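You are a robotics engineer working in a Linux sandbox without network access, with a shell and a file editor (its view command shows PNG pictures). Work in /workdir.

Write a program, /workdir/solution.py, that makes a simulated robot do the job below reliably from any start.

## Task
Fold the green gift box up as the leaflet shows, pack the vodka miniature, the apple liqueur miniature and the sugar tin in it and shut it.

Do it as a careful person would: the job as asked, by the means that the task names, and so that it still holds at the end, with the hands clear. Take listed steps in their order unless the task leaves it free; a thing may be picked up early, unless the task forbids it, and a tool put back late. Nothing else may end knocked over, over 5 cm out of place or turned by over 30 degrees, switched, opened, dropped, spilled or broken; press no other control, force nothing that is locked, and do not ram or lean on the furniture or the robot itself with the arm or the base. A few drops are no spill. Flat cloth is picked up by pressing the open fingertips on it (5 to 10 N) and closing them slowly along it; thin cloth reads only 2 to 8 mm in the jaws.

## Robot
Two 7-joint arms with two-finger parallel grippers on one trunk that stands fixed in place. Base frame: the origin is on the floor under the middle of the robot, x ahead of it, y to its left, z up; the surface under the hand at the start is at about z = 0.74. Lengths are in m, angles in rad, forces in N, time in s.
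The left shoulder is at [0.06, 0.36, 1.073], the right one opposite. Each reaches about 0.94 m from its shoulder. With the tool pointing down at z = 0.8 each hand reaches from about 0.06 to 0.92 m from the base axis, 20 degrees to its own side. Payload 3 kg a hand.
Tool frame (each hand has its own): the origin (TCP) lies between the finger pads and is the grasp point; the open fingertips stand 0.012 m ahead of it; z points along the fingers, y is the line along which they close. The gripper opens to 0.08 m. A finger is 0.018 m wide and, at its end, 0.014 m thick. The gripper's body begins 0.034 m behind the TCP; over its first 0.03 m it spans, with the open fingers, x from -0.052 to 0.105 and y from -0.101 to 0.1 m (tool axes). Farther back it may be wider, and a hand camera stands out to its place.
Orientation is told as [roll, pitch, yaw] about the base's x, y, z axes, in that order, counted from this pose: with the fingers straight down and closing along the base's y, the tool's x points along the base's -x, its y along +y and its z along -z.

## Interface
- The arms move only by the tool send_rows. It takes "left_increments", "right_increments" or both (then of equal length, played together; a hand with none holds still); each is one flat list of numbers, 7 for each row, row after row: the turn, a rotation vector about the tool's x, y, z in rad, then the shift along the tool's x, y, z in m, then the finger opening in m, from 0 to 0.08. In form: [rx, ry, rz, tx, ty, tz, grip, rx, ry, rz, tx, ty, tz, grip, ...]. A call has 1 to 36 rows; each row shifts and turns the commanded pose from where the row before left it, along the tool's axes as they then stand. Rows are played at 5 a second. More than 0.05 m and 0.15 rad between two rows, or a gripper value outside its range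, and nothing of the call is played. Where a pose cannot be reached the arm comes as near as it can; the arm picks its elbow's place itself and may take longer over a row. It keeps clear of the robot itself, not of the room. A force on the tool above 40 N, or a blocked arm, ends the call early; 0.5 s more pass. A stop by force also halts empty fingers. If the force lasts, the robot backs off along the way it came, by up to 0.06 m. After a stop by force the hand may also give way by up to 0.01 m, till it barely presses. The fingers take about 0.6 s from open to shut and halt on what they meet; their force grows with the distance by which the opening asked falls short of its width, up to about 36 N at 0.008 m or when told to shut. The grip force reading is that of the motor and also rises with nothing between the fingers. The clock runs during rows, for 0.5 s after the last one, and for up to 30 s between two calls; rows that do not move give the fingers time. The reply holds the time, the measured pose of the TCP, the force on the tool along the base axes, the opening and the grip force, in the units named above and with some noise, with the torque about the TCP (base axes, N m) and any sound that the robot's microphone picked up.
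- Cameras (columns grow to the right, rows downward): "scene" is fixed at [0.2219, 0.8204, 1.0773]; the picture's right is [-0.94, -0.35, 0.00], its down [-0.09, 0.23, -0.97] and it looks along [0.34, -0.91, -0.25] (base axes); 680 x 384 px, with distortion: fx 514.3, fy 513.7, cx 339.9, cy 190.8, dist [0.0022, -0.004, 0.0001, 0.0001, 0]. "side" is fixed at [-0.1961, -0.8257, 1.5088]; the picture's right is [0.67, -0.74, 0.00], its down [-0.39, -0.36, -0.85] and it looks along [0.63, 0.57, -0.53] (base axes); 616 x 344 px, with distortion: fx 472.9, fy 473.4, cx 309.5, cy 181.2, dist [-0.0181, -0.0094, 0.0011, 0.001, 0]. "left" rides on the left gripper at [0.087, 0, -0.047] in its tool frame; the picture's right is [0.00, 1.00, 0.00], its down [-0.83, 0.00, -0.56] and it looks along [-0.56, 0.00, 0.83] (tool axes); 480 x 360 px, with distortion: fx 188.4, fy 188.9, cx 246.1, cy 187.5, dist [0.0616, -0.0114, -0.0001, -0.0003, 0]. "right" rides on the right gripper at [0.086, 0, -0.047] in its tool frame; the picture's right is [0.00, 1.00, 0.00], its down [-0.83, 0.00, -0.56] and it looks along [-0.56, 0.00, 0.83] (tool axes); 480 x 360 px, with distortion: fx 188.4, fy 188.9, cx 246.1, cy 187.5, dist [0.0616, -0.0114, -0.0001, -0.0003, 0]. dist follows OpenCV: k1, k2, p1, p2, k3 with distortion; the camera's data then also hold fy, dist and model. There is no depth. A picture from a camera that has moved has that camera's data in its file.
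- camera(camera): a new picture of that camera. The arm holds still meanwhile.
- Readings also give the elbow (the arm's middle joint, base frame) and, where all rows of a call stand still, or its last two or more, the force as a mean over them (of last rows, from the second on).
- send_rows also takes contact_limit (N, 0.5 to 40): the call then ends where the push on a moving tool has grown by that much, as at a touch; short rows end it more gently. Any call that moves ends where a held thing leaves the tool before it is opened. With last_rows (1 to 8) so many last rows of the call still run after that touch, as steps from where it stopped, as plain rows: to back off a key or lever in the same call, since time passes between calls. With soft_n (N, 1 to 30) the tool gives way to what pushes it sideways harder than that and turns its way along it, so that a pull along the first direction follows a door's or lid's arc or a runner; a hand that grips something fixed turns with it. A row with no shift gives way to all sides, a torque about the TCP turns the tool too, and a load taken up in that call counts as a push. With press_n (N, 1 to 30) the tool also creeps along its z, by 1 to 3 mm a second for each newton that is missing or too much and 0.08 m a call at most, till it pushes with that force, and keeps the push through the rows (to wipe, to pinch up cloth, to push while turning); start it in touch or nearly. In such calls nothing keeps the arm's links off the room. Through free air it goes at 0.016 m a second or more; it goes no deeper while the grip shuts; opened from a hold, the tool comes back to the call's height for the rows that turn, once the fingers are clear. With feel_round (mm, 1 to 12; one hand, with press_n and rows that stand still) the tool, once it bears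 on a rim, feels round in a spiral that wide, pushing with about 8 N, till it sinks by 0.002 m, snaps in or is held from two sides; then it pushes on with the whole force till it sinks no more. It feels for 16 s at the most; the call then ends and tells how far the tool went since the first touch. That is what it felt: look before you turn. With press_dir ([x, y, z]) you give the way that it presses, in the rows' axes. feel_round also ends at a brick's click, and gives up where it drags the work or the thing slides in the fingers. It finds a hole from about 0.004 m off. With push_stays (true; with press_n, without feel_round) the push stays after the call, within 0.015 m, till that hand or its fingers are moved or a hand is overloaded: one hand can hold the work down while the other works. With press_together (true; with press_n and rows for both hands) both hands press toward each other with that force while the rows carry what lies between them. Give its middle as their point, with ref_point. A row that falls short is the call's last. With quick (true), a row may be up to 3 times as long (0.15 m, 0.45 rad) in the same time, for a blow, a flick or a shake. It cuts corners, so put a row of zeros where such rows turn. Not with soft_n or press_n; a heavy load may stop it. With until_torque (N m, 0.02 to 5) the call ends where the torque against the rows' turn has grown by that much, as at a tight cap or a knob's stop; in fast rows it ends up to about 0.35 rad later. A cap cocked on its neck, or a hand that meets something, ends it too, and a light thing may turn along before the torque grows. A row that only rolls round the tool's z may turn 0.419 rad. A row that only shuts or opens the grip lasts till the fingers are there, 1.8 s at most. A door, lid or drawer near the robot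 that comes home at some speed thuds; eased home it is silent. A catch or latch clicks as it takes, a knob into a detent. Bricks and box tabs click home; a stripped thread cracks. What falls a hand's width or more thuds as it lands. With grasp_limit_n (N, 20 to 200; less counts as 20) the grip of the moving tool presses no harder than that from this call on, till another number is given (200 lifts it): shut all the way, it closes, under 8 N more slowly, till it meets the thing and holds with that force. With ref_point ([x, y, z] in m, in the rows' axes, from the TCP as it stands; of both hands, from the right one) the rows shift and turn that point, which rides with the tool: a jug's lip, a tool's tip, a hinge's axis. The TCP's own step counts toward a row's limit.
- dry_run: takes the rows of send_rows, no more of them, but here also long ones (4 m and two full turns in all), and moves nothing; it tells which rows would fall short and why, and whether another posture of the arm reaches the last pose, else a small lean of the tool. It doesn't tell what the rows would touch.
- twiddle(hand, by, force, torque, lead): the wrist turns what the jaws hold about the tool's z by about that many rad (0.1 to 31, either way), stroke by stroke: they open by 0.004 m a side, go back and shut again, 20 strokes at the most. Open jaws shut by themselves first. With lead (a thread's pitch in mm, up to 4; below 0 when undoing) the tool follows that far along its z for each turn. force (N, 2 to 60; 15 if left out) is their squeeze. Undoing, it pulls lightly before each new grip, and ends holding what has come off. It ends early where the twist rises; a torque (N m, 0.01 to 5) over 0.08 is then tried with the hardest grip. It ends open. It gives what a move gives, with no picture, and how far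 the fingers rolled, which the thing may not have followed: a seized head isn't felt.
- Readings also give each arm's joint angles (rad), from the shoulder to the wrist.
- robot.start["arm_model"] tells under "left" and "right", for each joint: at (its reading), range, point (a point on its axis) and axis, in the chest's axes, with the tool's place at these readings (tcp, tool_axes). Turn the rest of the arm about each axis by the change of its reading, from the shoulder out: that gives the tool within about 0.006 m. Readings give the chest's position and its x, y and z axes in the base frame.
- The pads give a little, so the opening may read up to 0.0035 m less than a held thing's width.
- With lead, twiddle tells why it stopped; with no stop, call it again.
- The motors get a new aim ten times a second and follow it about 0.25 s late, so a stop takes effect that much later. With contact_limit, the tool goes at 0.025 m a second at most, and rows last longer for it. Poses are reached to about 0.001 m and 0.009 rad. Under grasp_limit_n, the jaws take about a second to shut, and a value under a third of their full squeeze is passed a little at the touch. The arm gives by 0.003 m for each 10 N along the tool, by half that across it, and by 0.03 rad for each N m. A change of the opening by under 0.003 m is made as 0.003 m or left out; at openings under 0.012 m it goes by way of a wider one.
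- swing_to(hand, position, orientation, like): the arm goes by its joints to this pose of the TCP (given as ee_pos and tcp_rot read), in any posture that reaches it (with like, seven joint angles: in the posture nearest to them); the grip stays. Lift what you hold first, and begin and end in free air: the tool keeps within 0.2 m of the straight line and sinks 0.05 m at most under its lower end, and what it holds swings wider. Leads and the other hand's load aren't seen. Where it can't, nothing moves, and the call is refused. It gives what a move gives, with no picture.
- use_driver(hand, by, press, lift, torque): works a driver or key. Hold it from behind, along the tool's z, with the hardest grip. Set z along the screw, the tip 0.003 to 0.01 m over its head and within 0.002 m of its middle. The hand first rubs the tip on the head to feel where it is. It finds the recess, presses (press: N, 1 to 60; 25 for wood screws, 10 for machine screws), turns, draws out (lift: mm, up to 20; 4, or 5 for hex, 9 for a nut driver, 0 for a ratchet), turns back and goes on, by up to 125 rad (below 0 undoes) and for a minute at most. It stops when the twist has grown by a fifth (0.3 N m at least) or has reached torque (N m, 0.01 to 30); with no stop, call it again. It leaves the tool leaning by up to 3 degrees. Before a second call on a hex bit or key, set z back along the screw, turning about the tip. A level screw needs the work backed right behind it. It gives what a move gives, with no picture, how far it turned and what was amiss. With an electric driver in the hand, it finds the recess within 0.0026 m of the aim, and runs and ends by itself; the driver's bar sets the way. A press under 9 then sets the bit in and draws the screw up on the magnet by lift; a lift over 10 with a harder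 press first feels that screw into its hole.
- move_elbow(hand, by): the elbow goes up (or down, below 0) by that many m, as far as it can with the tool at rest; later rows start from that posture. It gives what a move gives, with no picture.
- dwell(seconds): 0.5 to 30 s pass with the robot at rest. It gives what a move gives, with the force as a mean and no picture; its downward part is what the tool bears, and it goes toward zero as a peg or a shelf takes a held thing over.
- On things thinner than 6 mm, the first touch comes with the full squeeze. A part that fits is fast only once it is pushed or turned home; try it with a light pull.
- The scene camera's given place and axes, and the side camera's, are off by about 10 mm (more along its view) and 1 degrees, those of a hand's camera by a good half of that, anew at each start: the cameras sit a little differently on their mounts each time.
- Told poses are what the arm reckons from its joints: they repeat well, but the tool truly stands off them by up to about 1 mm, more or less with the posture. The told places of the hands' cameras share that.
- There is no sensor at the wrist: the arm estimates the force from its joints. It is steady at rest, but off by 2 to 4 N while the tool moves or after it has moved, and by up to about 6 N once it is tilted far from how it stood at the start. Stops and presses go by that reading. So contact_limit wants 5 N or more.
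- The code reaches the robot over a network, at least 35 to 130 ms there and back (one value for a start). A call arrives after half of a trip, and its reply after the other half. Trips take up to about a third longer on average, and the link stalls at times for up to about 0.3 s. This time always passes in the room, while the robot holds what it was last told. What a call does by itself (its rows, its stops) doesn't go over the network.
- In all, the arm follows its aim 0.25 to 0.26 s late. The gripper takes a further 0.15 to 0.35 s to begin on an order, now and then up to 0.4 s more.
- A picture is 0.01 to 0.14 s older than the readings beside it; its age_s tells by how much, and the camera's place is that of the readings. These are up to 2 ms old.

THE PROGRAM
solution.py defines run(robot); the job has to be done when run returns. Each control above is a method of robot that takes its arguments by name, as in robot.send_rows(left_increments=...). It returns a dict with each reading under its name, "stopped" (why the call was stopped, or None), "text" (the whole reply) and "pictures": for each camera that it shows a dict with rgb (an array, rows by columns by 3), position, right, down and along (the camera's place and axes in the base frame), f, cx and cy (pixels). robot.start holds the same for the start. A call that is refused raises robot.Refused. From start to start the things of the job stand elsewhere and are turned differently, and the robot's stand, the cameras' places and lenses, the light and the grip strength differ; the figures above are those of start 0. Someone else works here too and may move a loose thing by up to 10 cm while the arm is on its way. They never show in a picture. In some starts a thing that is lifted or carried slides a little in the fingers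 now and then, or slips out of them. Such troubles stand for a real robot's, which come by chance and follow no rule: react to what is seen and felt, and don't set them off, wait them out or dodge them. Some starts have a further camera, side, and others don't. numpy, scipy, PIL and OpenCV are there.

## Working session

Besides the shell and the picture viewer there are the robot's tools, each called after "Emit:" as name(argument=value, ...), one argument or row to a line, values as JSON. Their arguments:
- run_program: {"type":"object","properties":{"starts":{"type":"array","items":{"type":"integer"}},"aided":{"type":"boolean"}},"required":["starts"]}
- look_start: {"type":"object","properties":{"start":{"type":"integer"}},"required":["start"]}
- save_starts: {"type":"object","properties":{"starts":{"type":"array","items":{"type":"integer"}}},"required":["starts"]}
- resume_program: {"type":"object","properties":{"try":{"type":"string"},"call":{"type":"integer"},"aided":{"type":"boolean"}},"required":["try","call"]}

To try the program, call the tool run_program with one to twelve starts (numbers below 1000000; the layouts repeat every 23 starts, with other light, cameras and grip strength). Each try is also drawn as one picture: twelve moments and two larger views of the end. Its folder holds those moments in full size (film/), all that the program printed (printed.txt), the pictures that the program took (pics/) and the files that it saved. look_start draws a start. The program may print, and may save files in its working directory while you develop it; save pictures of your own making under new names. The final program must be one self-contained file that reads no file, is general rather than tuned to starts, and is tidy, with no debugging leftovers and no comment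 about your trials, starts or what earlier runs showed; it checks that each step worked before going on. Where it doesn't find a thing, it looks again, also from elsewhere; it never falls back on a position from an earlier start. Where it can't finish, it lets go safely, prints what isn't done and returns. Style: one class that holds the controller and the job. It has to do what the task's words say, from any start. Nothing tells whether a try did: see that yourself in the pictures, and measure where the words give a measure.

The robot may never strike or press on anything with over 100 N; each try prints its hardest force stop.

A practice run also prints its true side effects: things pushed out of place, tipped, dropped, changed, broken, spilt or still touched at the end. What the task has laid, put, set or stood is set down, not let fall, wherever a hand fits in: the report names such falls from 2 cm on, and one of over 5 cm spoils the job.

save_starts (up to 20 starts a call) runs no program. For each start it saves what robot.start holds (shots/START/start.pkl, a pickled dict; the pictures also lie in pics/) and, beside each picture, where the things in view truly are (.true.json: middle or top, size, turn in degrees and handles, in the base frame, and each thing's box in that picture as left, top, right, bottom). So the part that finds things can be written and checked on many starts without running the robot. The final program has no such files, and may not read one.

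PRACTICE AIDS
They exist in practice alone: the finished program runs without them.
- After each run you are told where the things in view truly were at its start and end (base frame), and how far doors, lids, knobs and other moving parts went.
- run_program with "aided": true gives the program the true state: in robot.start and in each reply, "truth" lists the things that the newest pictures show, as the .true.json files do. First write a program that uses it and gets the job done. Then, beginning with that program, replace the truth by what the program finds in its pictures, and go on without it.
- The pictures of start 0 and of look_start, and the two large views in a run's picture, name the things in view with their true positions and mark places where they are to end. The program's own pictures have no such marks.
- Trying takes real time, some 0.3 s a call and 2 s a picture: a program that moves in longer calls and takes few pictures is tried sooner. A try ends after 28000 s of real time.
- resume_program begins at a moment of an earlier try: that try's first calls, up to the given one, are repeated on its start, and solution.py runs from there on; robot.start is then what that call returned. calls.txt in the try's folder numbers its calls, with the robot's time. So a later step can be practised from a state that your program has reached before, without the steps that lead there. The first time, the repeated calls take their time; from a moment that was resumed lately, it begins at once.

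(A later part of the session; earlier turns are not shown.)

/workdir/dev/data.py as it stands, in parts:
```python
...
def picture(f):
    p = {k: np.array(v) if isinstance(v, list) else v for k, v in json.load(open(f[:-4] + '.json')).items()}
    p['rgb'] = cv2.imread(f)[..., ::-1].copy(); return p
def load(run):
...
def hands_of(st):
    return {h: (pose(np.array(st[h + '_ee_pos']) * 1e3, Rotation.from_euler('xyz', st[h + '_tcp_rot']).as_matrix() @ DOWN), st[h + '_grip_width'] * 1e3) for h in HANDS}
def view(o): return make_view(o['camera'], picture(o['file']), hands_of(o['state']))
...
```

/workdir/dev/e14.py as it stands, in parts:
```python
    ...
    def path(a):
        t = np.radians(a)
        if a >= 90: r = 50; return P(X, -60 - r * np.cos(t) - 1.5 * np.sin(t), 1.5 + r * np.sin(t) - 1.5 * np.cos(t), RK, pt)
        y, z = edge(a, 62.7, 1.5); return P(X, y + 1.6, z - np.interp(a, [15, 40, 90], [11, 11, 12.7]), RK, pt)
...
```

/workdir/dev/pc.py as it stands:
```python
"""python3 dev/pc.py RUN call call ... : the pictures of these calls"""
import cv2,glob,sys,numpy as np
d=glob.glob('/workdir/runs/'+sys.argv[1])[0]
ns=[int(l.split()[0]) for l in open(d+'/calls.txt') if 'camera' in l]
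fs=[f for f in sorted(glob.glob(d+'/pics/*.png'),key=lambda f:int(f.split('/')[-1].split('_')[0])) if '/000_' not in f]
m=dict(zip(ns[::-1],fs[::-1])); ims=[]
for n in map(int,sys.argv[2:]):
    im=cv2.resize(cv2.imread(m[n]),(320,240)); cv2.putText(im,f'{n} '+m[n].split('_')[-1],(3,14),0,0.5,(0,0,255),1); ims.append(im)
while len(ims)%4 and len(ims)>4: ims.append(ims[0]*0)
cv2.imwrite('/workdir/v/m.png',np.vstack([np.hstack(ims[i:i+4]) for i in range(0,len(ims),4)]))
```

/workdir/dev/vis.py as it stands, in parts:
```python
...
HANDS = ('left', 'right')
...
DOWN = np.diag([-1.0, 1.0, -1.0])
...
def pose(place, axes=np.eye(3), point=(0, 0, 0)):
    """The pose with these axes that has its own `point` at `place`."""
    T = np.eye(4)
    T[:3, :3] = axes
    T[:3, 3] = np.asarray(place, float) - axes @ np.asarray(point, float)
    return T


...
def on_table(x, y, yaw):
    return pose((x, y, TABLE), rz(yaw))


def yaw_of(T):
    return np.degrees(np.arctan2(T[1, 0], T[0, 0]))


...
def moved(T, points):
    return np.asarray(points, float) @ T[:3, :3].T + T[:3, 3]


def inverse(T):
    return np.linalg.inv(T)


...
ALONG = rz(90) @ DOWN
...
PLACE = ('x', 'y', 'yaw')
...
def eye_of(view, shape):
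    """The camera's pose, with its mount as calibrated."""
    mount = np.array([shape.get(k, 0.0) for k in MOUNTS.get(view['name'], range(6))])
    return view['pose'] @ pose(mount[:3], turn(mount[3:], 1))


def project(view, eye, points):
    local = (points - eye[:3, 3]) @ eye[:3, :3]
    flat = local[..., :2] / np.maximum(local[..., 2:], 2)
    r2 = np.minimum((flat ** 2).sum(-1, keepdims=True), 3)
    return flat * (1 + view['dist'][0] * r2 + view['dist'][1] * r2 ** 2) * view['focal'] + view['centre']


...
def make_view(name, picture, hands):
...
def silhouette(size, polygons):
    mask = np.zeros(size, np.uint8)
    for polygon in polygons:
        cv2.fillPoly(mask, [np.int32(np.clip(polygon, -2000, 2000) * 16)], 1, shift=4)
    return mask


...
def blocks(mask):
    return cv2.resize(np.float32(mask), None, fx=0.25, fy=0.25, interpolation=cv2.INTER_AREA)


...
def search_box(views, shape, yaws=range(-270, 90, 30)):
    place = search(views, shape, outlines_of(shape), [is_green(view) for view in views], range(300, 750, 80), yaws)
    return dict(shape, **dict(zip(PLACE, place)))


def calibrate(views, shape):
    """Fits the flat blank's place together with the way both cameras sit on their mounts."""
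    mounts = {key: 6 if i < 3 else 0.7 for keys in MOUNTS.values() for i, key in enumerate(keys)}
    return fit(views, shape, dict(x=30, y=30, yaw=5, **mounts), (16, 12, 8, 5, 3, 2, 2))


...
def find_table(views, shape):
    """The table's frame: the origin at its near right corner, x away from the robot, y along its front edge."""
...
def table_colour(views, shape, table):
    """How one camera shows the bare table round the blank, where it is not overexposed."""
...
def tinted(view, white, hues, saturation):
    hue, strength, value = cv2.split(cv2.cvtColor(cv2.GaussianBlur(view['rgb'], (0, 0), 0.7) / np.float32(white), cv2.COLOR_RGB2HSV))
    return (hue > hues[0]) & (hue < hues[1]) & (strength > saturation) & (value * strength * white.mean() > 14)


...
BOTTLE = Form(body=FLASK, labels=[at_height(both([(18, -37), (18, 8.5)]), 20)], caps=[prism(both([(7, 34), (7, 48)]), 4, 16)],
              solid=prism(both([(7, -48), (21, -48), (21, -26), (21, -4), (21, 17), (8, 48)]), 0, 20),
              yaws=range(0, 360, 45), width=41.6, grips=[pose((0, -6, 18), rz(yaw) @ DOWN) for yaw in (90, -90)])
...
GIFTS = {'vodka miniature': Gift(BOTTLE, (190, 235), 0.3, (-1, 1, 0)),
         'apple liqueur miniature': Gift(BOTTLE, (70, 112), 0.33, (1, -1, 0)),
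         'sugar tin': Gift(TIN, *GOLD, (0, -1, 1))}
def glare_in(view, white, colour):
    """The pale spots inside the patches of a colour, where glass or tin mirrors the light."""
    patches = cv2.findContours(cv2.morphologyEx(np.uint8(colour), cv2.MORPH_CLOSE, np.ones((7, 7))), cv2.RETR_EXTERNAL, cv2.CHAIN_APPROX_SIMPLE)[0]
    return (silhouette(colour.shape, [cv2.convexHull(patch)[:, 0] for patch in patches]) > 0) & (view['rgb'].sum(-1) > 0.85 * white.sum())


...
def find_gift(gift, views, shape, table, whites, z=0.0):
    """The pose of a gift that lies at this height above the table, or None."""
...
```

View /workdir/v/m.png

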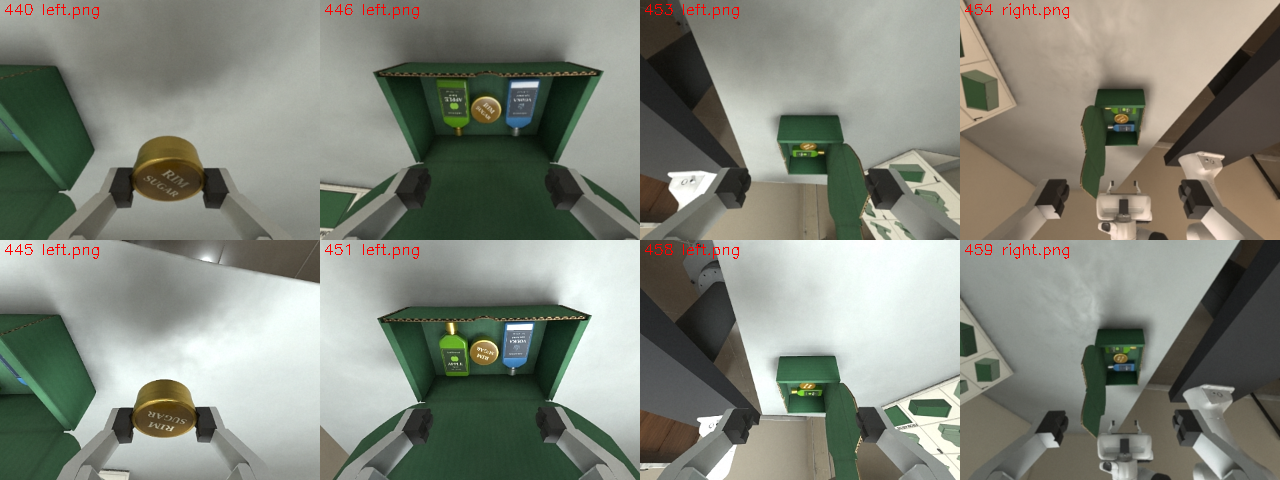

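```bash
cd /workdir; python3 dev/pc.py 113_start528 326 339 340 343 344 350 355 356 362 367 374 379 380 386 405 409; sed -n 326,446p runs/113_start528/calls.txt | awk '{printf "%s:%s:%s ", $1,$2,substr($4,1,2)} END {print ""}'; sed -n '/^def fit_gift/,/^def find_table/p' dev/vis.py | head -90
```

```text
326:656.6:ca 327:658.9:se 328:660.4:se 329:662.1:se 330:663.9:se 331:668.4:se 332:669.9:dw 333:671.1:se 334:673.5:se 335:676.2:se 336:680.2:sw 337:682.9:sw 338:684.2:se 339:684.3:ca 340:684.4:ca 341:686.1:sw 342:687.8:sw 343:687.8:ca 344:687.9:ca 345:688.1:ca 346:688.2:ca 347:691.2:sw 348:693.1:sw 349:695.9:se 350:696.0:ca 351:698.4:se 352:700.6:se 353:702.5:sw 354:704.5:sw 355:704.5:ca 356:704.6:ca 357:704.8:ca 358:704.8:ca 359:708.0:sw 360:709.9:sw 361:712.6:se 362:712.7:ca 363:715.2:se 364:717.3:se 365:719.1:sw 366:720.9:sw 367:721.0:ca 368:721.0:ca 369:721.2:ca 370:721.3:ca 371:724.4:sw 372:726.1:sw 373:728.9:se 374:729.0:ca 375:731.4:se 376:733.6:se 377:735.3:sw 378:737.6:sw 379:737.6:ca 380:737.7:ca 381:737.9:ca 382:738.0:ca 383:741.5:sw 384:742.6:sw 385:745.4:se 386:745.5:ca 387:748.1:se 388:748.2:ca 389:750.4:se 390:752.0:se 391:753.7:se 392:755.5:se 393:758.4:se 394:758.5:ca 395:758.5:ca 396:758.7:ca 397:760.3:se 398:761.9:dw 399:763.0:se 400:765.4:se 401:768.2:se 402:769.0:sw 403:771.8:sw 404:773.1:se 405:773.2:ca 406:773.2:ca 407:775.0:sw 408:776.6:sw 409:776.6:ca 410:776.7:ca 411:777.0:ca 412:777.0:ca 413:780.9:sw 414:782.9:sw 415:785.7:se 416:785.8:ca 417:788.4:se 418:788.5:ca 419:790.7:se 420:792.3:se 421:794.0:se 422:795.7:se 423:798.3:se 424:798.4:ca 425:801.8:se 426:803.8:se 427:805.0:se 428:807.5:se 429:810.1:se 430:810.1:ca 431:811.1:sw 432:814.1:se 433:815.8:sw 434:819.0:se 435:819.1:ca 436:821.7:se 437:821.8:ca 438:824.1:se 439:825.7:se 440:827.3:se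 441:829.1:se 442:831.9:se 443:831.9:ca 444:832.0:ca 445:832.1:ca 446:835.5:se 
def fit_gift(gift, views, shape, whites, posed, starts, strides):
    """The pose posed(*values) in which the gift covers its colour best, or None if no view shows enough of it there."""
    eyes, gains = [eye_of(view, shape) for view in views], []
    for view, eye in zip(views, eyes):
        points, clear = ground(view, eye, posed(*starts[0])[2, 3] - TABLE + 15)
        for j, P in enumerate(placed(shape)):
            met, gap = crossing(j, P, eye, points)
            clear &= ~(met & (gap < 0))
        white, loss = whites[view['name']], -0.5 * clear.repeat(4, 0).repeat(4, 1)
        colour = tinted(view, white, gift.hues, gift.saturation)
        colour, dark = colour | glare_in(view, white, colour), view['rgb'].sum(-1) < 0.75 * white.sum()
        gains.append([np.where(colour, 1, loss), np.where(colour | dark, 0.6 * colour + 0.4 * dark, loss), -3 * loss * tinted(view, white, *GOLD)])

    def covered(values):
        T = posed(*values)
        for view, eye, (on_body, on_label, on_cap) in zip(views, eyes, gains):
            body, label, cap = (silhouette(on_body.shape, [cv2.convexHull(np.float32(project(view, eye, moved(T, part))))[:, 0] for part in parts])
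                                for parts in ([gift.form.body], gift.form.labels, gift.form.caps))
            yield on_body[body > label], on_label[label > 0], on_cap[cap > body]

    best = climb(lambda values: sum(part.sum() for parts in covered(values) for part in parts), starts, strides)[1]
    return posed(*best) if any((body > 0).sum() > 0.3 * len(body) + 12 for body, *_ in covered(best)) else None


def find_gift(gift, views, shape, table, whites, z=0.0):
    """The pose of a gift that lies at this height above the table, or None."""
    spots = []
    for view in views:
        behind, points = (ground(view, eye_of(view, shape), height)[0] for height in (0, z + 12))
        spots += list(points[on_top(table, behind) & (blocks(tinted(view, whites[view['name']], gift.hues, gift.saturation)) > 0.4), :2])
    if len(spots) < 4:
        return None
    spots = np.array(spots[::len(spots) // 500 + 1])
    near = np.linalg.norm(spots[:, None] - spots, axis=2) < np.ptp(gift.form.body[:, 1])
    middle = spots[near[near.sum(1).argmax()]].mean(0)
    centred = shift(y=-(gift.form.body[:, 1].max() + gift.form.body[:, 1].min()) / 2, z=z)
    starts = [(*middle, yaw) for yaw in gift.form.yaws]
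    return fit_gift(gift, views, shape, whites, lambda *place: on_table(*place) @ centred, starts, (8, 8, 16 if len(starts) > 1 else 0))


# ---------------------------------------------------------------------- making room

HUB = shift(y=46)
SHOULDERS = {'left': np.array([60, 360, 1073]), 'right': np.array([60, -360, 1073])}
STAND = np.array([(165, y, TABLE) for y in range(-500, 500, 20)])
TENT = np.array([(x, y, 275 - 2.75 * abs(x - 100)) for x in steps(0, 200, 8) for y in steps(-212, 212, 18)])
TENT_FOOT = TENT[(TENT[:, 0] == 0) | (np.abs(TENT[:, 1]) == 212)]
GAP_MAP = 2 * cv2.distanceTransform(1 - silhouette((400, 400), [(np.array(p[3]) - HUB[:2, 3]) / 2 + 200 for p in PANELS.values()]), cv2.DIST_L2, 5)


def gaps(places, points):
    """How near the flat blank comes to these points with its hub at each of these places."""
    c, s = polar(places[:, 2])[..., None]
    dx, dy = np.moveaxis(points[:, :2] - places[:, None, :2], -1, 0)
    row, column = np.clip(np.array([c * dy - s * dx, c * dx + s * dy]) / 2 + 200.5, 0, 399).astype(int)
    return GAP_MAP[row, column].min(1)


def along_route(route):
    return np.concatenate([np.linspace(a, b, int(np.abs((b - a) / (10, 10, 2)).max()) + 2) for a, b in zip(route, route[1:])])


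def plan_route(start, table, leaflet, gifts):
    """The places of the hub on the way to where both arms work well, and the gifts that lie in that way."""
    room = np.r_[STAND, moved(leaflet, TENT_FOOT)]
    solids = {name: moved(T, GIFTS[name].form.solid) for name, T in gifts.items()}

    def overhang(places, points):
        corners = np.array([moved(inverse(table) @ on_table(*place), points) for place in places])
        return np.maximum(-corners[..., :2].min((1, 2)), 0)

    def bother(name):
        return 4 if GIFTS[name].form is BOTTLE else 1

    goals = np.array([(x, y, yaw) for x in range(420, 580, 8) for y in range(-60, 240, 10) for yaw in (-93, -90, -87, -84)], float)
    cost = (((goals - (510, 50, -89)) / (60, 90, 8)) ** 2).sum(1) + np.linalg.norm(goals[:, :2] - start[:2], axis=1) / 200
    cost += np.maximum(20 - gaps(goals, room), 0) ** 2 / 20 + overhang(goals, at_height(both([(200, -135), (200, 0)]), 0))
    for side in SIDES:
        wrists = np.array([moved(on_table(*place), (side * 200, -140, 0)) for place in goals]) - SHOULDERS[hand_of(side)]
        cost += np.maximum(300 - np.hypot(wrists[:, 0], wrists[:, 1]), 0) / 8
    goal = goals[np.argmin(cost + sum(bother(name) * (gaps(goals, solid) < 40) for name, solid in solids.items()))]

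    def in_the_way(places):
        spaces = {name: gaps(places, solid) for name, solid in solids.items()}
        return [name for name, space in spaces.items() if space[1:].min() <= np.clip(space[0] - 3, 0, 10) or space[-1] < 40]

    def effort(route):
        places = along_route(route)
        space = gaps(places, room)
        return (sum(map(bother, in_the_way(places))) + max(min(space[0], 15) - space.min(), 0) + overhang(route[1:], DRUM * 5).max()
```

View /workdir/v/m.png

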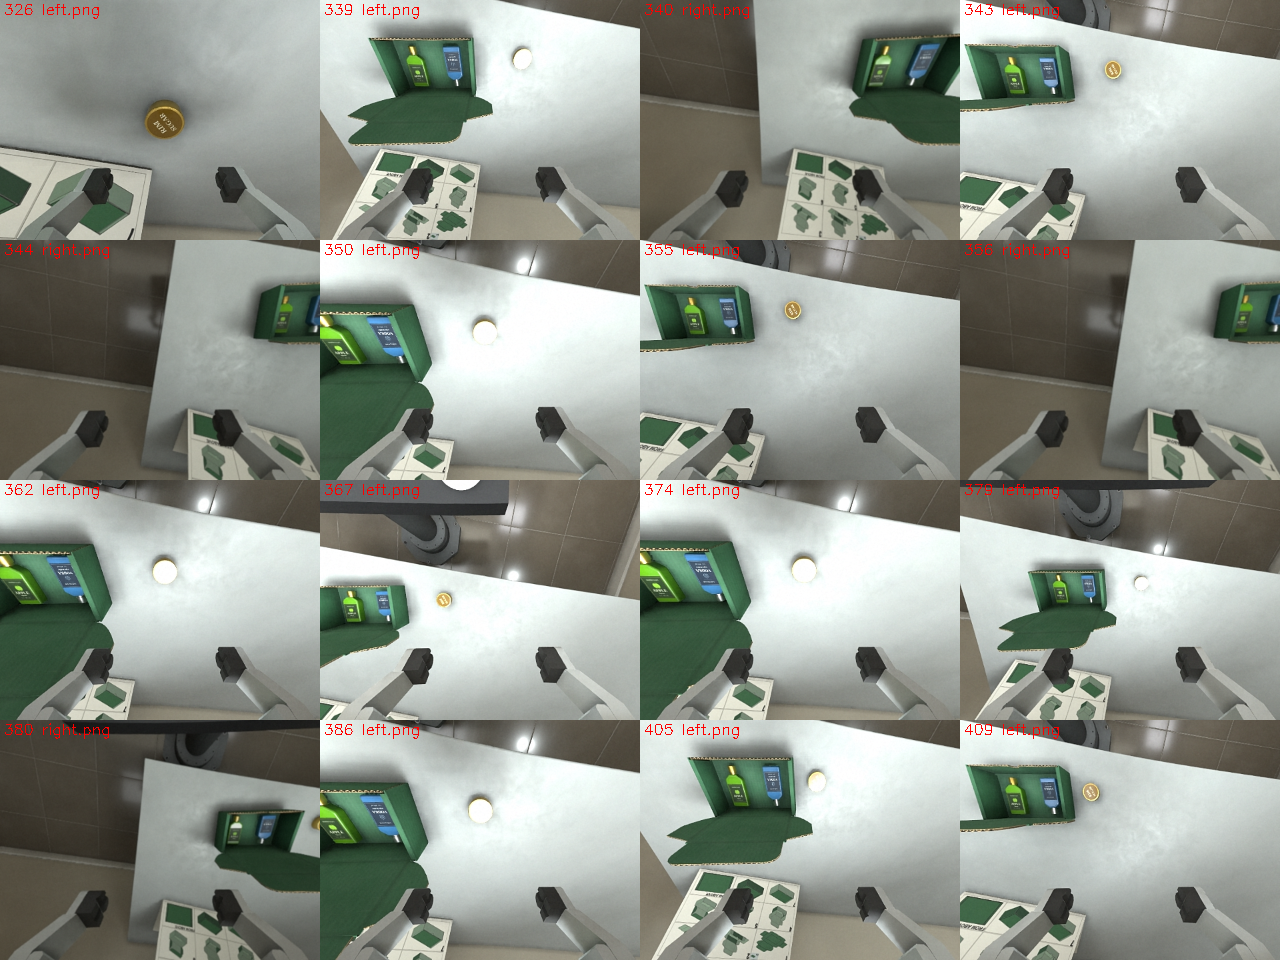

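```bash
cd /workdir; cat dev/gifteval.py; cat dev/data.py; grep -n "^def make_view" -A22 dev/vis.py; grep -n "^def blocks" -A5 dev/vis.py; grep -n "^def ground" -A14 dev/vis.py; ls runs/113_start528/pics | sed -n 1,16p; cat runs/113_start528/pics/$(ls runs/113_start528/pics | grep json | sed -n 40p); nproc
```

```text
"""python3 dev/gifteval.py 'run glob' ... : single-view gift fits against the truth (views of pick/seek/pack/put_aside, and in_hand)"""
import sys, time, warnings; warnings.simplefilter('ignore'); sys.path.insert(0,'/workdir/dev')
from data import *
from crops import gift_pose
from multiprocessing import Pool
cv2.setNumThreads(1)
def one(run):
    fs=sorted(glob.glob(f'/workdir/runs/{run}/**/after_*.pkl',recursive=True))
    if not fs: return []
    st=pickle.load(open(fs[0],'rb')); out=[]; seen=set()
    V=[view(o) for o in load(run)[:10]]; st['table']=find_table(V[:2],st['shape']); st['whites']={h:table_colour([v for v in V if v['name']==h],st['shape'],st['table']) for h in HANDS}
    for o in load(run):
        for name,g in GIFTS.items():
            if not (name in o['tag'] or ('lay' in o['tag'] and 'sugar' in name and ('pick' in o['by'] or 'aside' in o['by']))) or 'look' in o['by']: continue
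            t=o['truth'].get(name)
            if not t or t['at']!=o['n'] or o['camera'] not in HANDS: continue
            v=view(o); H=v['hands'][o['camera']][0]
            if 'in_hand' in o['by']:
                true=moved(inverse(H),np.array(t['centre'])*1e3)
                held=min((inverse(G) for G in g.form.grips),key=lambda h: abs(wrap(yaw_of(H@h)-t['yaw'])))
                if 'aside' in o['by'] and g.slots[0]: continue
                T=fit_gift(g,[v],o['shape'],st['whites'],lambda x,z,p: H@pose((x,0,z),ry(p))@held,[(0,0,0)],(2,2,4))
                out.append((run,o['n'],name[:5],'held',99 if T is None else np.linalg.norm(moved(inverse(H)@T,(0,0,10))-true),0)); continue
            G=gift_pose(o,name)
            if G is None: continue
            e=eye_of(v,o['shape']); d=np.linalg.norm(e[:3,3]-G[:3,3]); key=(name,tuple((H[:3,3]/15).round()),tuple((G[:2,3]/10).round()))
            if d>560 or key in seen or not in_frame(v,project(v,e,moved(G,g.form.solid))).all() or behind_hands(v,e,G[None,:3,3])[0]: continue
            seen.add(key); T=find_gift(g,[v],o['shape'],st['table'],st['whites'],3 if G[2,3]>741.5 else 0)
            kind='far' if d>330 else 'box' if G[2,3]>741.5 else 'near'
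            out.append((run,o['n'],name[:5],kind)+((99,0) if T is None else (np.linalg.norm((T-G)[:2,3]),abs(wrap(yaw_of(T)-yaw_of(G))) if g.slots[0] else 0)))
    return out
if __name__=='__main__':
    runs=[d.split('/')[-1] for a in sys.argv[1:] for d in sorted(glob.glob('/workdir/runs/'+a))]; t0=time.time()
    R=sum(Pool(2).map(one,runs,1),[])
    for kind in ('far','near','box','held'):
        print(kind,end=': ')
        for nm in ('vodka','apple','sugar'):
            A=np.array([r[4:] for r in R if r[3]==kind and r[2]==nm]).reshape(-1,2); ok=A[:,0]<12
            if ok.any(): print(nm,len(A),'bad',(~ok).sum(),'mean',A[ok].mean(0).round(1),'max',A[ok].max(0).round(1),end=' | ')
        print()
    print([(r[0][:3]+r[0][9:],r[1],r[2],r[3],round(r[4]),round(r[5])) for r in R if r[4]>=(12 if r[3]=='far' else 5) or r[5]>10],round(time.time()-t0))
import sys, glob, json, pickle, cv2, numpy as np
sys.path.insert(0, '/workdir/dev')
from vis import *
def mine(k):
    for a, b in (('front wall', 'front'), ('back wall', 'back'), ('tuck flap', 'tuck'), ('outer wall', 'wall'), ('wall top', 'top'), ('inner wall', 'inner'), ('lid wing', 'wing')): k = k.replace(a, b)
    return k
def true_box(t):
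    b = t['green gift box']; c = np.array(b['centre']); yaw = b['yaw']; num = []
    for k, off in (('tuck flap', 90), ('lid', 90), ('back wall', 90), ('left inner wall', 180), ('right inner wall', 0), ('left wall top', 180), ('right wall top', 0), ('left outer wall', 180), ('right outer wall', 0), ('front wall', -90)):
        if k in t and 'pivot' in t[k] and t[k].get('at') == b.get('at'):
            v = np.array(t[k]['pivot']) - c
            d = (np.degrees(np.arctan2(v[1], v[0])) - off - yaw + 180) % 360 - 180
            if abs(d) < 1 and np.linalg.norm(v) > 0.1: num.append(d)
    if num: yaw += np.mean(num)
    return pose([c[0] * 1e3, c[1] * 1e3, TABLE], rz(yaw))
def picture(f):
    p = {k: np.array(v) if isinstance(v, list) else v for k, v in json.load(open(f[:-4] + '.json')).items()}
    p['rgb'] = cv2.imread(f)[..., ::-1].copy(); return p
def load(run):
    d = glob.glob(f'/workdir/runs/{run}')[0]; out = []
    with open(glob.glob(d + '/**/views.pkl', recursive=True)[0], 'rb') as f:
        while True:
            try: out.append(pickle.load(f))
            except EOFError: break
    fs = [f for f in sorted(glob.glob(d + '/pics/*.png'), key=lambda f: int(f.split('/')[-1].split('_')[0])) if '/000_' not in f][-len(out):]
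    for o, f in zip(out, fs):
        assert o['camera'] in f.split('/')[-1]
        o['file'] = f
        if 'green gift box' in o['truth']: o['true'] = true_box(o['truth']); o['folds'] = {mine(k): v['now'] for k, v in o['truth'].items() if 'now' in v}
    return out
def hands_of(st):
    return {h: (pose(np.array(st[h + '_ee_pos']) * 1e3, Rotation.from_euler('xyz', st[h + '_tcp_rot']).as_matrix() @ DOWN), st[h + '_grip_width'] * 1e3) for h in HANDS}
def view(o): return make_view(o['camera'], picture(o['file']), hands_of(o['state']))
def shape_of(o):
    T = o['true']; return dict(o['folds'], x=T[0, 3], y=T[1, 3], yaw=np.degrees(np.arctan2(T[1, 0], T[0, 0])))
def draw(v, shape, z=2):
    im = cv2.resize(np.clip(v['rgb'][..., ::-1], 0, 255).astype('u1'), None, fx=z, fy=z, interpolation=cv2.INTER_CUBIC)
    panel, local, pixel, normal, backed, size = edges_in(v, shape)
    if not len(panel): return im
    off, clear = find_edges(v, pixel, normal, backed, 2)
    for p, n, b, o, c in zip(pixel, normal, backed, off, clear):
        q = (p + .5) * z - .5; good = c > .3 and abs(o) < 1.5
        cv2.line(im, tuple((q * 16).astype(int)), tuple(((q + 3 * n) * 16).astype(int)), ((0, 255, 255) if not b else (255, 255, 0)) if good else ((0, 0, 255) if not b else (255, 0, 255)), 1, cv2.LINE_AA, 4)
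    return im
import os
RUN58 = (26, 43, 42, 11, 5, 46, 39, 44)
ITEMS = {'vodka': 'vodka miniature', 'apple': 'apple liqueur miniature', 'tin': 'sugar tin'}
def mounts(run):
    f = f'/tmp/mounts_{run}.pkl'
    if os.path.exists(f): return pickle.load(open(f, 'rb'))
    O = load(run); V = [view(o) for o in O if o['tag'] in ('over', 'cal')]
    s = search_box(V[:2], {})
    doubt = dict(x=30, y=30, yaw=5, **{k: (6 if i < 3 else 0.7) for h in HANDS for i, k in enumerate(MOUNTS[h])})
    s, share, sd = fit(V, s, doubt, (16, 12, 8, 5, 3, 2, 2))
    t = shape_of(O[4]); print(run, round(share, 2), [round(float(wrap(s[k] - t[k])), 2) for k in PLACE], [np.round([s[k] for k in MOUNTS[h]], 1) for h in HANDS])
    pickle.dump(s, open(f, 'wb')); return s
328:def make_view(name, picture, hands):
329-    rgb = np.asarray(picture['rgb'], np.float32)
330-    axes = Rotation.from_matrix(np.array([picture[k] for k in ('right', 'down', 'along')]).T).as_matrix()
331-    green, light = (cv2.GaussianBlur(rgb @ np.float32(weights), (0, 0), 0.6) for weights in ((-0.5, 1, -0.5), (0, 0.3, 0)))
332-    return {'name': name, 'hands': hands, 'rgb': rgb, 'green': green, 'light': light,
333-            'pose': pose(np.array(picture['position']) * 1e3, axes), 'dist': picture.get('dist', (0, 0)),
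334-            'focal': (picture['f'], picture.get('fy', picture['f'])), 'centre': (picture['cx'], picture['cy'])}
335-
336-
337-def climb(score, starts, strides, rounds=5):
338-    """Pattern search from each start. Returns the highest score and where it is."""
339-    peaks = []
340-    for best in np.array(starts, float):
341-        top, halved = score(best), 0
342-        while halved < rounds:
343-            moves = np.diag(strides) / 2 ** halved
344-            value, trial = max(((score(t), t) for t in np.r_[best + moves, best - moves]), key=lambda pair: pair[0])
345-            top, best, halved = (value, trial, halved) if value > top else (top, best, halved + 1)
346-        peaks.append((top, best))
347-    return max(peaks, key=lambda pair: pair[0])
348-
349-
350-def silhouette(size, polygons):
373:def blocks(mask):
374-    return cv2.resize(np.float32(mask), None, fx=0.25, fy=0.25, interpolation=cv2.INTER_AREA)
375-
376-
377-def outlines_of(shape):
378-    return [moved(T, at_height(PANELS[name][3], 1.5)) for name, T in panel_poses(shape).items()]
361:def ground(view, eye, z=0.0):
362-    """For each block of 4 by 4 pixels, where its ray meets this height above the table, and whether it gets there past the hands."""
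363-    rows, columns = (n // 4 for n in view['green'].shape)
364-    flat = bent = (np.indices((rows, columns))[::-1].reshape(2, -1).T * 4 + 1.5 - view['centre']) / view['focal']
365-    for _ in range(3):
366-        r2 = (flat ** 2).sum(-1, keepdims=True)
367-        flat = bent / (1 + view['dist'][0] * r2 + view['dist'][1] * r2 ** 2)
368-    rays = at_height(flat, 1) @ eye[:3, :3].T
369-    points = eye[:3, 3] + rays * (TABLE + z - eye[2, 3]) / np.minimum(rays[:, 2:], -0.05)
370-    return points.reshape(rows, columns, 3), ~behind_hands(view, eye, points).reshape(rows, columns)
371-
372-
373-def blocks(mask):
374-    return cv2.resize(np.float32(mask), None, fx=0.25, fy=0.25, interpolation=cv2.INTER_AREA)
375-
000_left.json
000_left.png
000_right.json
000_right.png
000_scene.json
000_scene.png
000_side.json
000_side.png
007_left.json
007_left.png
008_right.json
008_right.png
011_left.json
011_left.png
012_right.json
012_right.png
{"position": [0.3842, -0.0959, 0.8395], "right": [-0.9994, 0.0344, -0.0007], "down": [0.0281, 0.8275, 0.5607], "along": [0.0199, 0.5604, -0.828], "f": 188.4, "cx": 246.1, "cy": 187.5, "fy": 188.9, "dist": [0.0616, -0.0114, -0.0001, -0.0003, 0], "model": "radial", "age_s": 0.043}2
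```

```bash
cd /workdir; cat dev/fake.py; find runs -name views.pkl | wc -l; find runs -name 'after_10.pkl' | cut -d/ -f2 | cut -d_ -f1 | sort | uniq -c | awk '{printf "%s:%s ", $2,$1}'; echo; ls runs | cut -d_ -f1 | uniq -c | tail -22 | awk '{printf "%s:%s ", $2,$1}'
```

```text
"""Kinematic stand-in for the robot: reports reach errors and arm-arm distance."""
import re, os, sys, pickle, json, glob, importlib.util, io, contextlib
sys.path.insert(0, '/workdir/dev')
from geo import *
from lib0 import rpy_of, rv
class Fake:
    fake = True
    class Refused(Exception): pass
    def __init__(s, n):
        s.start = pickle.load(open(f'/workdir/shots/{n}/start.pkl', 'rb'))
        s.things = sum([json.load(open(f))['things'] for f in glob.glob(f'/workdir/shots/{n}/pics/*.true.json')], [])
        s.start['truth'] = s.things
        s.q = {h: np.array(s.start[h + '_joint angles']) for h in ('left', 'right')}
        s.T = {h: pose(s.start[h + '_ee_pos'], rot_of(s.start[h + '_tcp_rot'])) for h in s.q}
        s.w = {h: .08 for h in s.q}; s.t = 0; s.n = 0; s.log = []
    def rep(s):
        o = {'clock': round(s.t, 1), 'stopped': None, 'text': '', 'truth': s.things}
        for h in s.q:
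            o.update({h + '_ee_pos': s.T[h][:3, 3].copy(), h + '_tcp_rot': rpy_of(s.T[h][:3, :3]), h + '_ft_force': np.zeros(3), h + '_torque': np.zeros(3), h + '_grip_width': s.w[h], h + '_gripper_force': 0., h + '_joint angles': s.q[h], h + '_elbow': frames(h, s.q[h])[3][:3, 3]})
        return o
    def send_rows(s, left_increments=None, right_increments=None, **kw):
        rows = {h: np.reshape(v, (-1, 7)) for h, v in (('left', left_increments), ('right', right_increments)) if v is not None}
        s.n += 1; worst = 0; near = (999,); low = (999,); body = {}
        for i in range(len(next(iter(rows.values())))):
            for h, r in rows.items():
                r = r[i]; assert np.linalg.norm(r[:3]) <= .1501 and np.linalg.norm(r[3:6]) <= .05 and 0 <= r[6] <= .08, r
                s.T[h] = s.T[h] @ pose(r[3:6], rv(r[:3])); s.w[h] = r[6]
                s.q[h], e = ik(h, s.T[h], s.q[h]); worst = max(worst, e)
                if e > .002 and e == worst and os.environ.get('Q'): print(s.n, h, np.round(s.q[h], 2), (s.T[h][:3, 3] * 1e3).round(), s.T[h][:3, 2].round(1), round(e * 1e3))
            A = {h: arm_parts(h, s.q[h], s.w[h]) for h in s.q}
            for h in rows:
                f = (s.T[h][:3, 3] - .207 * s.T[h][:3, 2]) * 1e3; r = np.hypot(f[0] - 60, f[1] - (360 if h == 'left' else -360))
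                if 1010 < f[2] < 1180 and r < 295: body[h + ' shoulder'] = min(body.get(h + ' shoulder', 999), round(r))
                for u in (-.1, .1):
                    p = (s.T[h] @ (0, u, -.034, 1)) * 1e3
                    if p[2] < 830 and p[0] < 128: body[h + ' stand'] = min(body.get(h + ' stand', 999), round(p[0]))
            near = min(near, nearest(A['left'], A['right'])[0])
            low = min([low] + [(round(float(V[:, 2].min() - .74) * 1e3, 1), h, k) for h in A for k, V in A[h].items() if k[0] != 'f'])
            s.t += .2
        s.t += .6
        if body: s.log.append(f'body {body}')
        if worst > .002 or near[0] < 15 or low[0] < float(os.environ.get("LOW", 15)): s.log.append(f'call {s.n}: reach err {worst*1e3:.0f} near {near} low {low}')
        return s.rep()
    def camera(s, camera):
        s.n += 1; return {'pictures': {camera: s.start['pictures'].get(camera)}, 'truth': s.things}
    def move_elbow(s, hand, by):
        q = s.q[hand]; z0 = frames(hand, q)[3][2, 3]; sg = 1 if hand == 'left' else -1
        for _ in range(200):
            F = frames(hand, q)
            if abs(F[3][2, 3] - z0) >= abs(by): break
            n = np.linalg.svd(jac(hand, F))[2][-1] * .02
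            if (frames(hand, q + n)[3][1, 3] - F[3][1, 3]) * sg * by > 0: n = -n
            q, e = ik(hand, s.T[hand], q + n)
        s.q[hand] = q; s.n += 1; s.log.append(f'elbow {hand} {np.round(q,2)} {np.round(F[3][:3,3],2)}'); return s.rep()
    def swing_to(s, hand, position, orientation, like=None):
        import sw
        a = s.q[hand]; s.T[hand] = pose(position, rot_of(orientation)); s.q[hand], e = sw.nearest_ik(hand, s.T[hand], like); s.n += 1
        d = sw.dev(hand, a, s.q[hand])
        if np.linalg.norm(d) > 25: s.log.append(f'dev{s.n} {hand[0]} {d.astype(int)}')
        if np.linalg.norm(d) > 25 and os.environ.get('Q'): print(s.n, hand, a, s.q[hand], d)
        if e > .002: s.log.append(f'swing {hand} err {e}')
        return s.rep()
    def dwell(s, seconds): s.n += 1; return s.rep()
if __name__ == '__main__':
    spec = importlib.util.spec_from_file_location('sol', '/workdir/solution.py'); m = importlib.util.module_from_spec(spec); spec.loader.exec_module(m)
    for n in sys.argv[1:]:
        f = Fake(int(n))
        out = io.StringIO()
        with contextlib.redirect_stdout(out): m.run(f)
        print(' '.join(f'{a}:{b}' for a, b in re.findall(r'== (\w+) done at call (\d+)', out.getvalue())))
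        print(n, 'calls', f.n, 't %.0f' % f.t); print('\n'.join('   ' + l for l in [l for l in f.log if int((re.findall(r'call (\d+)', l) or [9999])[0]) >= int(os.environ.get('FROM', 0))][:20]))
95
069:5 070:5 074:7 075:6 091:4 109:1 
093:1 094:1 095:1 096:1 097:12 098:11 099:1 100:10 101:1 102:1 103:1 104:1 105:2 106:12 107:1 108:1 109:1 110:12 111:1 112:1 113:12 fake39977:1 
```

```bash
cd /workdir; cat > dev/tinset.py <<'E'
import sys, warnings; warnings.simplefilter('ignore'); sys.path.insert(0,'/workdir/dev')
from data import *
from multiprocessing import Pool
cv2.setNumThreads(1)
st0=pickle.load(open('/workdir/shots/0/start.pkl','rb')); H0=hands_of(st0)
CAM={h: inverse(H0[h][0])@make_view(h,st0['pictures'][h],H0)['pose'] for h in HANDS}
def files(run): return [f for f in sorted(glob.glob(f'/workdir/runs/{run}/pics/*.png'),key=lambda f:int(f.split('/')[-1].split('_')[0])) if '/000_' not in f]
def hand(f): return f.split('_')[-1][:-4]
def num(f): return int(f.split('/')[-1].split('_')[0])
def views_of(fs):
    ps={hand(f):picture(f) for f in fs}; H={h:(pose((0,0,3000),DOWN),80) for h in HANDS}
    for h,p in ps.items(): H[h]=(make_view(h,p,H)['pose']@inverse(CAM[h]),80)
    return [make_view(h,p,H) for h,p in ps.items()]
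def one(run):
    out=f'/tmp/tin_{run}.pkl'
    if os.path.exists(out): return
    fs=files(run); V=sum([views_of(fs[i:i+2]) for i in range(0,10,2)],[])
    shape,share,_=calibrate(V,search_box(V[:4],{})); table=find_table(V[:2],shape)
    whites={h:table_colour([v for v in V if v['name']==h],shape,table) for h in HANDS}
    last=None
    for i in range(len(fs)-20,len(fs)-50,-1):
        v=views_of([fs[i]])[0]; H=v['hands'][v['name']][0]
        if abs(H[2,3]-890)<3 and H[2,2]<-.995 and num(fs[i+1])-num(fs[i])>1 and num(fs[i])-num(fs[i-1])>1: last=i; break
    if last is None: print(run,'no end'); return
    B=H@inverse(pose((0,-15,150),ALONG)); sh=dict(shape,x=B[0,3],y=B[1,3],yaw=yaw_of(B),front=90,back=89.5)
    sh.update({f'{h} {c}':90 for h in HANDS for c in ('wall','top','inner','back ear','front ear')})
    groups=[]; i=last
    while i>10:
        v=views_of([fs[i]])[0]; H=v['hands'][v['name']][0]
        if hand(fs[i])=='right' and hand(fs[i-1])=='left' and num(fs[i])-num(fs[i-1])==1:
            if H[2,3]>1060 and not (num(fs[i-1])-num(fs[i-2])==1): groups.append(('far',fs[i-1:i+1]))
            elif H[2,3]<1000 and views_of([fs[i-1]])[0]['hands']['left'][0][2,3]<1000: break
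            i-=2
        else:
            groups.append(('held' if num(fs[i])-num(fs[i-1])==1 else 'near',[fs[i]])); i-=1
    pickle.dump(dict(flat=shape,shape=sh,table=table,whites=whites,groups=groups[::-1],first=fs[:4]),open(out,'wb'))
RUNS=[d.split('/')[-1] for a in ('097','098','100','106','110','113') for d in sorted(glob.glob(f'/workdir/runs/{a}_*'))]
if __name__=='__main__':
    Pool(2).map(one,RUNS,1)
    d=pickle.load(open('/tmp/tin_113_start528.pkl','rb')); print([(k,[num(f) for f in g]) for k,g in d['groups']])
E
time python3 dev/tinset.py
```

```text
106_start39977 no end
[('far', [306, 307]), ('near', [313]), ('near', [315]), ('held', [323]), ('near', [330]), ('far', [334, 335]), ('near', [341]), ('near', [343]), ('held', [352]), ('near', [358]), ('far', [362, 363]), ('near', [370]), ('near', [372]), ('far', [385, 386]), ('far', [390, 391]), ('near', [397]), ('far', [402, 403]), ('near', [409]), ('far', [414, 415]), ('near', [422]), ('far', [427, 428]), ('near', [434]), ('near', [436]), ('far', [442, 443]), ('held', [444]), ('far', [454, 455]), ('far', [458, 459]), ('near', [465]), ('near', [467]), ('near', [473]), ('near', [480]), ('near', [485]), ('near', [487]), ('far', [493, 494]), ('held', [495]), ('near', [501])]
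real	1m20.367s
user	2m28.930s
sys	0m1.977s
```

```bash
cd /workdir; cp dev/vis.py dev/vis_v13.py; cat > dev/tineval.py <<'E'
import sys; sys.path.insert(0,'/workdir/dev')
from tinset import *
import time
def cover(g,V,T,d,sh):
    out=[]
    for v in V:
        e=eye_of(v,sh); w=d['whites'][v['name']]; c=tinted(v,w,g.hues,g.saturation); c2=c|glare_in(v,w,c)
        b=silhouette(c.shape,[cv2.convexHull(np.float32(project(v,e,moved(T,g.form.body))))[:,0]])>0
        out.append((round(float(c2[b].mean()),2) if b.sum()>40 else 0))
    return max(out)
def ev(run):
    f=f'/tmp/tin_{run}.pkl'
    if not os.path.exists(f): return []
    d=pickle.load(open(f,'rb')); R=[]; g=GIFTS[NAME]
    for k,fs in [('flat',d['first'][:2]),('flat',d['first'][2:])]+d['groups']:
        V=views_of(fs); sh=d['flat'] if k=='flat' else d['shape']
        if k=='held' or k=='far' and min(V[0]['hands'][h][0][2,3] for h in HANDS)<1000: continue
        t=time.time(); T=find_gift(g,V,sh,d['table'],d['whites']); t=time.time()-t
        R.append((run,num(fs[0]),k,None if T is None else (inverse(on_table(*(d['shape'][q] for q in PLACE)))@T)[:2,3].round(),0 if T is None else cover(g,V,T,d,sh),t))
    return R
if __name__=='__main__':
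    NAME=ITEMS[sys.argv[2]]
    R=sum(Pool(2).map(ev,[r for r in RUNS if len(sys.argv)<4 or any(a in r for a in sys.argv[3:])],1),[]); pickle.dump(R,open(f'/tmp/ev_{sys.argv[1]}.pkl','wb'))
    print(len(R),'found',sum(r[3] is not None for r in R),'hist',np.histogram([r[4] for r in R if r[3] is not None],np.arange(.3,1.01,.1))[0],'t',np.mean([r[5] for r in R]).round(2))
    for r in R:
        if r[3] is not None and r[4]<.75 and NAME=='sugar tin' or '528' in r[0]: print(r[0],r[1],r[2],r[3],r[4])
E
time python3 dev/tineval.py old tin
```

```text
1057 found 637 hist [  5   6  11  18 175 324  98] t 0.1
097_start413 340 near [-131.  309.] 0.65
097_start413 368 near [-132.  308.] 0.68
097_start415 367 near [-315.  128.] 0.67
097_start417 379 near [439. -25.] 0.57
097_start417 412 near [-239.  158.] 0.59
097_start417 439 near [-240.  157.] 0.68
097_start419 369 near [-245.  119.] 0.68
097_start421 340 near [-264.  224.] 0.73
097_start423 367 near [-227.  288.] 0.61
098_start426 340 near [-261.  176.] 0.74
098_start427 312 near [277.  82.] 0.54
098_start429 367 near [-264.  272.] 0.74
098_start430 311 near [-306.  146.] 0.53
098_start432 304 far [-257.  153.] 0.72
098_start432 331 far [-258.  152.] 0.72
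098_start432 358 far [-257.  154.] 0.69
100_start18211 313 near [-262.  113.] 0.42
100_start18211 360 far [-268.  124.] 0.74
100_start18211 383 near [1. 4.] 0.74
100_start27460 391 near [-199.  243.] 0.48
100_start39977 396 near [441.  10.] 0.65
100_start39977 467 near [-242.  176.] 0.69
100_start5003 327 near [-255.  175.] 0.59
100_start5003 354 near [-255.  175.] 0.47
100_start700065 367 near [-297.    4.] 0.37
106_start501 360 far [-262.  141.] 0.74
106_start502 335 near [-283.  118.] 0.69
106_start504 362 near [430. -65.] 0.42
106_start507 368 near [-318.  124.] 0.73
106_start508 365 near [-186.  266.] 0.7
106_start509 422 near [-242.  170.] 0.48
110_start39977 360 near [445. -15.] 0.56
110_start39977 431 near [-232.  181.] 0.72
110_start510 315 near [-383.   34.] 0.74
110_start512 11 flat [-300.   42.] 0.73
110_start514 387 near [-199.  249.] 0.7
110_start515 368 near [-237.  274.] 0.71
110_start518 366 near [-253.  170.] 0.34
110_start519 316 near [271.  92.] 0.58
110_start519 340 near [263.  96.] 0.54
110_start519 342 near [265.  94.] 0.68
110_start520 10 flat [332.  60.] 0.34
110_start520 331 near [-275.   -4.] 0.39
110_start520 372 far [337.  56.] 0.35
113_start519 316 near [272.  84.] 0.67
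113_start522 314 near [-298.  155.] 0.67
113_start524 313 near [-271.  139.] 0.41
113_start525 342 near [-279.  132.] 0.51
113_start527 396 near [-192.  246.] 0.71
113_start528 7 flat [-128.  321.] 0.82
113_start528 11 flat [-129.  322.] 0.84
113_start528 306 far [-130.  319.] 0.83
113_start528 313 near None 0
113_start528 315 near None 0
113_start528 330 near None 0
113_start528 334 far [-130.  320.] 0.83
113_start528 341 near None 0
113_start528 343 near None 0
113_start528 358 near None 0
113_start528 362 far [-130.  320.] 0.83
113_start528 370 near [-127.  319.] 0.72
113_start528 372 near [-129.  319.] 0.92
113_start528 385 far None 0
113_start528 390 far [-227.  -22.] 0.83
113_start528 397 near [ 74. -51.] 0.59
113_start528 402 far [-229.  -20.] 0.85
113_start528 409 near [ 75. -50.] 0.57
113_start528 414 far [-230.  -18.] 0.79
113_start528 422 near [ 76. -48.] 0.63
113_start528 427 far [-236.  -19.] 0.92
113_start528 434 near None 0
113_start528 436 near [-230.  -17.] 0.65
113_start528 454 far None 0
113_start528 458 far [-163.  -15.] 0.79
113_start528 465 near [-163.  -15.] 0.88
113_start528 467 near [-164.  -14.] 0.93
113_start528 473 near [-235.   58.] 0.99
113_start528 480 near [-279.   19.] 0.84
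113_start528 485 near None 0
113_start528 487 near [-280.   20.] 0.78
113_start528 501 near [0. 8.] 0.78
113_start530 370 near [-319.  128.] 0.71
113_start531 377 near [-175.  267.] 0.69
real	1m2.447s
user	1m55.314s
sys	0m7.283s
```

```bash
cd /workdir; python3 - <<'PY'
s = open('dev/vis.py').read()
s = s.replace('''def fit_gift(gift, views, shape, whites, posed, starts, strides):''', '''def colour_of(gift, view, white, points, caps):
    """Where a view shows the gift's colour or glare within it. The caps of other gifts are left out, since one is golden like the tin."""
    colour = tinted(view, white, gift.hues, gift.saturation)
    for cap in caps:
        colour &= (np.linalg.norm((points - cap)[..., :2], axis=-1) > 24).repeat(4, 0).repeat(4, 1)
    return colour | glare_in(view, white, colour)


def fit_gift(gift, views, shape, whites, posed, starts, strides, caps=()):''')
s = s.replace('''        colour = tinted(view, white, gift.hues, gift.saturation)
        colour, dark = colour | glare_in(view, white, colour), view['rgb'].sum(-1) < 0.75 * white.sum()
''', '''        colour, dark = colour_of(gift, view, white, points, caps), view['rgb'].sum(-1) < 0.75 * white.sum()
''')
s = s.replace("def find_gift(gift, views, shape, table, whites, z=0.0):", "def find_gift(gift, views, shape, table, whites, z=0.0, caps=()):")
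s = s.replace("(blocks(tinted(view, whites[view['name']], gift.hues, gift.saturation)) > 0.4), :2])", "(blocks(colour_of(gift, view, whites[view['name']], points, caps)) > 0.4), :2])")
s = s.replace("starts, (8, 8, 16 if len(starts) > 1 else 0))", "starts, (8, 8, 16 if len(starts) > 1 else 0), caps)")
open('dev/vis.py', 'w').write(s)
s = open('dev/tineval.py').read()
s = s.replace("R=[]; g=GIFTS[NAME]", "R=[]; g=GIFTS[NAME]; caps=[]")
s = s.replace("        t=time.time(); T=find_gift(g,V,sh,d['table'],d['whites'])", """        if NAME=='sugar tin' and k!='near':
            c=f'/tmp/apple_{run}_{num(fs[0])}.pkl'
            if not os.path.exists(c): pickle.dump(find_gift(GIFTS[ITEMS['apple']],V,sh,d['table'],d['whites']),open(c,'wb'))
            A=pickle.load(open(c,'rb'))
            if A is not None: caps=[moved(A,BOTTLE.caps[0]).mean(0)]
        t=time.time(); T=find_gift(g,V,sh,d['table'],d['whites'],0,caps)""")
s = s.replace("r[4]<.75 and NAME=='sugar tin' or '528' in r[0]", "r[4]<.6 and NAME=='sugar tin'")
open('dev/tineval.py', 'w').write(s)
PY
cat > dev/evdiff.py <<'E'
import pickle,sys,numpy as np
A,B=(pickle.load(open(f'/tmp/ev_{k}.pkl','rb')) for k in sys.argv[1:3]); A={r[:2]:r for r in A}; n=0
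for b in B:
    a=A[b[:2]]
    if (a[3] is None)!=(b[3] is None) or a[3] is not None and np.linalg.norm(a[3]-b[3])>4: print(a[0].replace('_start','/'),a[1],a[2],a[3],a[4],'->',b[3],b[4]); n+=1
print(n,'differ')
E
time python3 dev/tineval.py new tin; python3 dev/evdiff.py old new
```

```text
1057 found 635 hist [  6   5   5  17 176 326 100] t 0.09
098_start430 311 near [-306.  146.] 0.53
100_start18211 313 near [-262.  113.] 0.42
100_start27460 391 near [-202.  242.] 0.48
100_start5003 327 near [-253.  174.] 0.59
100_start700065 313 near [-289.   -1.] 0.55
100_start700065 367 near [-299.    8.] 0.37
106_start505 340 near [-126.  303.] 0.38
106_start509 422 near [-242.  170.] 0.48
110_start518 366 near [-254.  171.] 0.34
110_start519 337 near [-277.  117.] 0.36
110_start519 365 near [-274.  117.] 0.36
110_start520 331 near [-275.   -4.] 0.39
113_start519 343 near [37. 69.] 0.41
113_start524 313 near [-265.  135.] 0.42
113_start525 342 near [-279.  132.] 0.51
097/417 379 near [439. -25.] 0.57 -> None 0
097/418 390 near [2. 4.] 0.8 -> [ 0. -1.] 0.8
097/422 331 far [-192.  251.] 0.78 -> [-195.  247.] 0.78
098/424 443 near [1. 4.] 0.77 -> [2. 8.] 0.78
098/425 398 near None 0 -> [-263.  122.] 0.66
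098/427 310 near None 0 -> [-268.  123.] 0.69
098/427 312 near [277.  82.] 0.54 -> None 0
098/429 340 near None 0 -> [-265.  270.] 0.81
098/433 5 flat [-274.  131.] 0.82 -> [-275.  135.] 0.82
098/433 413 near [1. 7.] 0.77 -> [0. 2.] 0.75
100/104729 403 near None 0 -> [-262.  116.] 0.75
100/27460 318 near [410. -66.] 0.79 -> None 0
100/39977 396 near [441.  10.] 0.65 -> None 0
100/5003 354 near [-255.  175.] 0.47 -> None 0
100/5003 358 far [-254.  170.] 0.77 -> [-254.  175.] 0.76
100/700065 313 near None 0 -> [-289.   -1.] 0.55
100/700065 367 near [-297.    4.] 0.37 -> [-299.    8.] 0.37
106/504 362 near [430. -65.] 0.42 -> None 0
106/505 340 near None 0 -> [-126.  303.] 0.38
106/507 384 near [1. 6.] 0.79 -> [0. 2.] 0.78
110/39977 360 near [445. -15.] 0.56 -> None 0
110/512 11 flat [-300.   42.] 0.73 -> None 0
110/512 410 near [1. 7.] 0.8 -> [-1.  2.] 0.77
110/513 390 far [-264.  233.] 0.83 -> [-262.  227.] 0.83
110/517 370 near None 0 -> [-263.  115.] 0.83
110/519 314 near None 0 -> [-268.  112.] 0.73
110/519 316 near [271.  92.] 0.58 -> None 0
110/519 337 near None 0 -> [-277.  117.] 0.36
110/519 340 near [263.  96.] 0.54 -> None 0
110/519 342 near [265.  94.] 0.68 -> None 0
110/519 365 near None 0 -> [-274.  117.] 0.36
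110/520 5 flat None 0 -> [-306.    7.] 0.91
110/520 10 flat [332.  60.] 0.34 -> None 0
110/520 351 far None 0 -> [-306.    7.] 0.92
110/520 372 far [337.  56.] 0.35 -> None 0
113/519 314 near None 0 -> [-272.  117.] 0.72
113/519 316 near [272.  84.] 0.67 -> None 0
113/519 343 near None 0 -> [37. 69.] 0.41
113/519 364 far [-273.  118.] 0.82 -> [-270.  114.] 0.82
113/521 342 near None 0 -> [-280.  271.] 0.71
113/524 313 near [-271.  139.] 0.41 -> [-265.  135.] 0.42
113/525 11 flat [-277.  138.] 0.85 -> [-273.  134.] 0.85
113/528 397 near [ 74. -51.] 0.59 -> None 0
113/528 409 near [ 75. -50.] 0.57 -> None 0
113/528 422 near [ 76. -48.] 0.63 -> None 0
113/530 335 far [-320.  132.] 0.81 -> [-323.  129.] 0.88
46 differ
real	2m22.028s
user	4m31.240s
sys	0m8.989s
```

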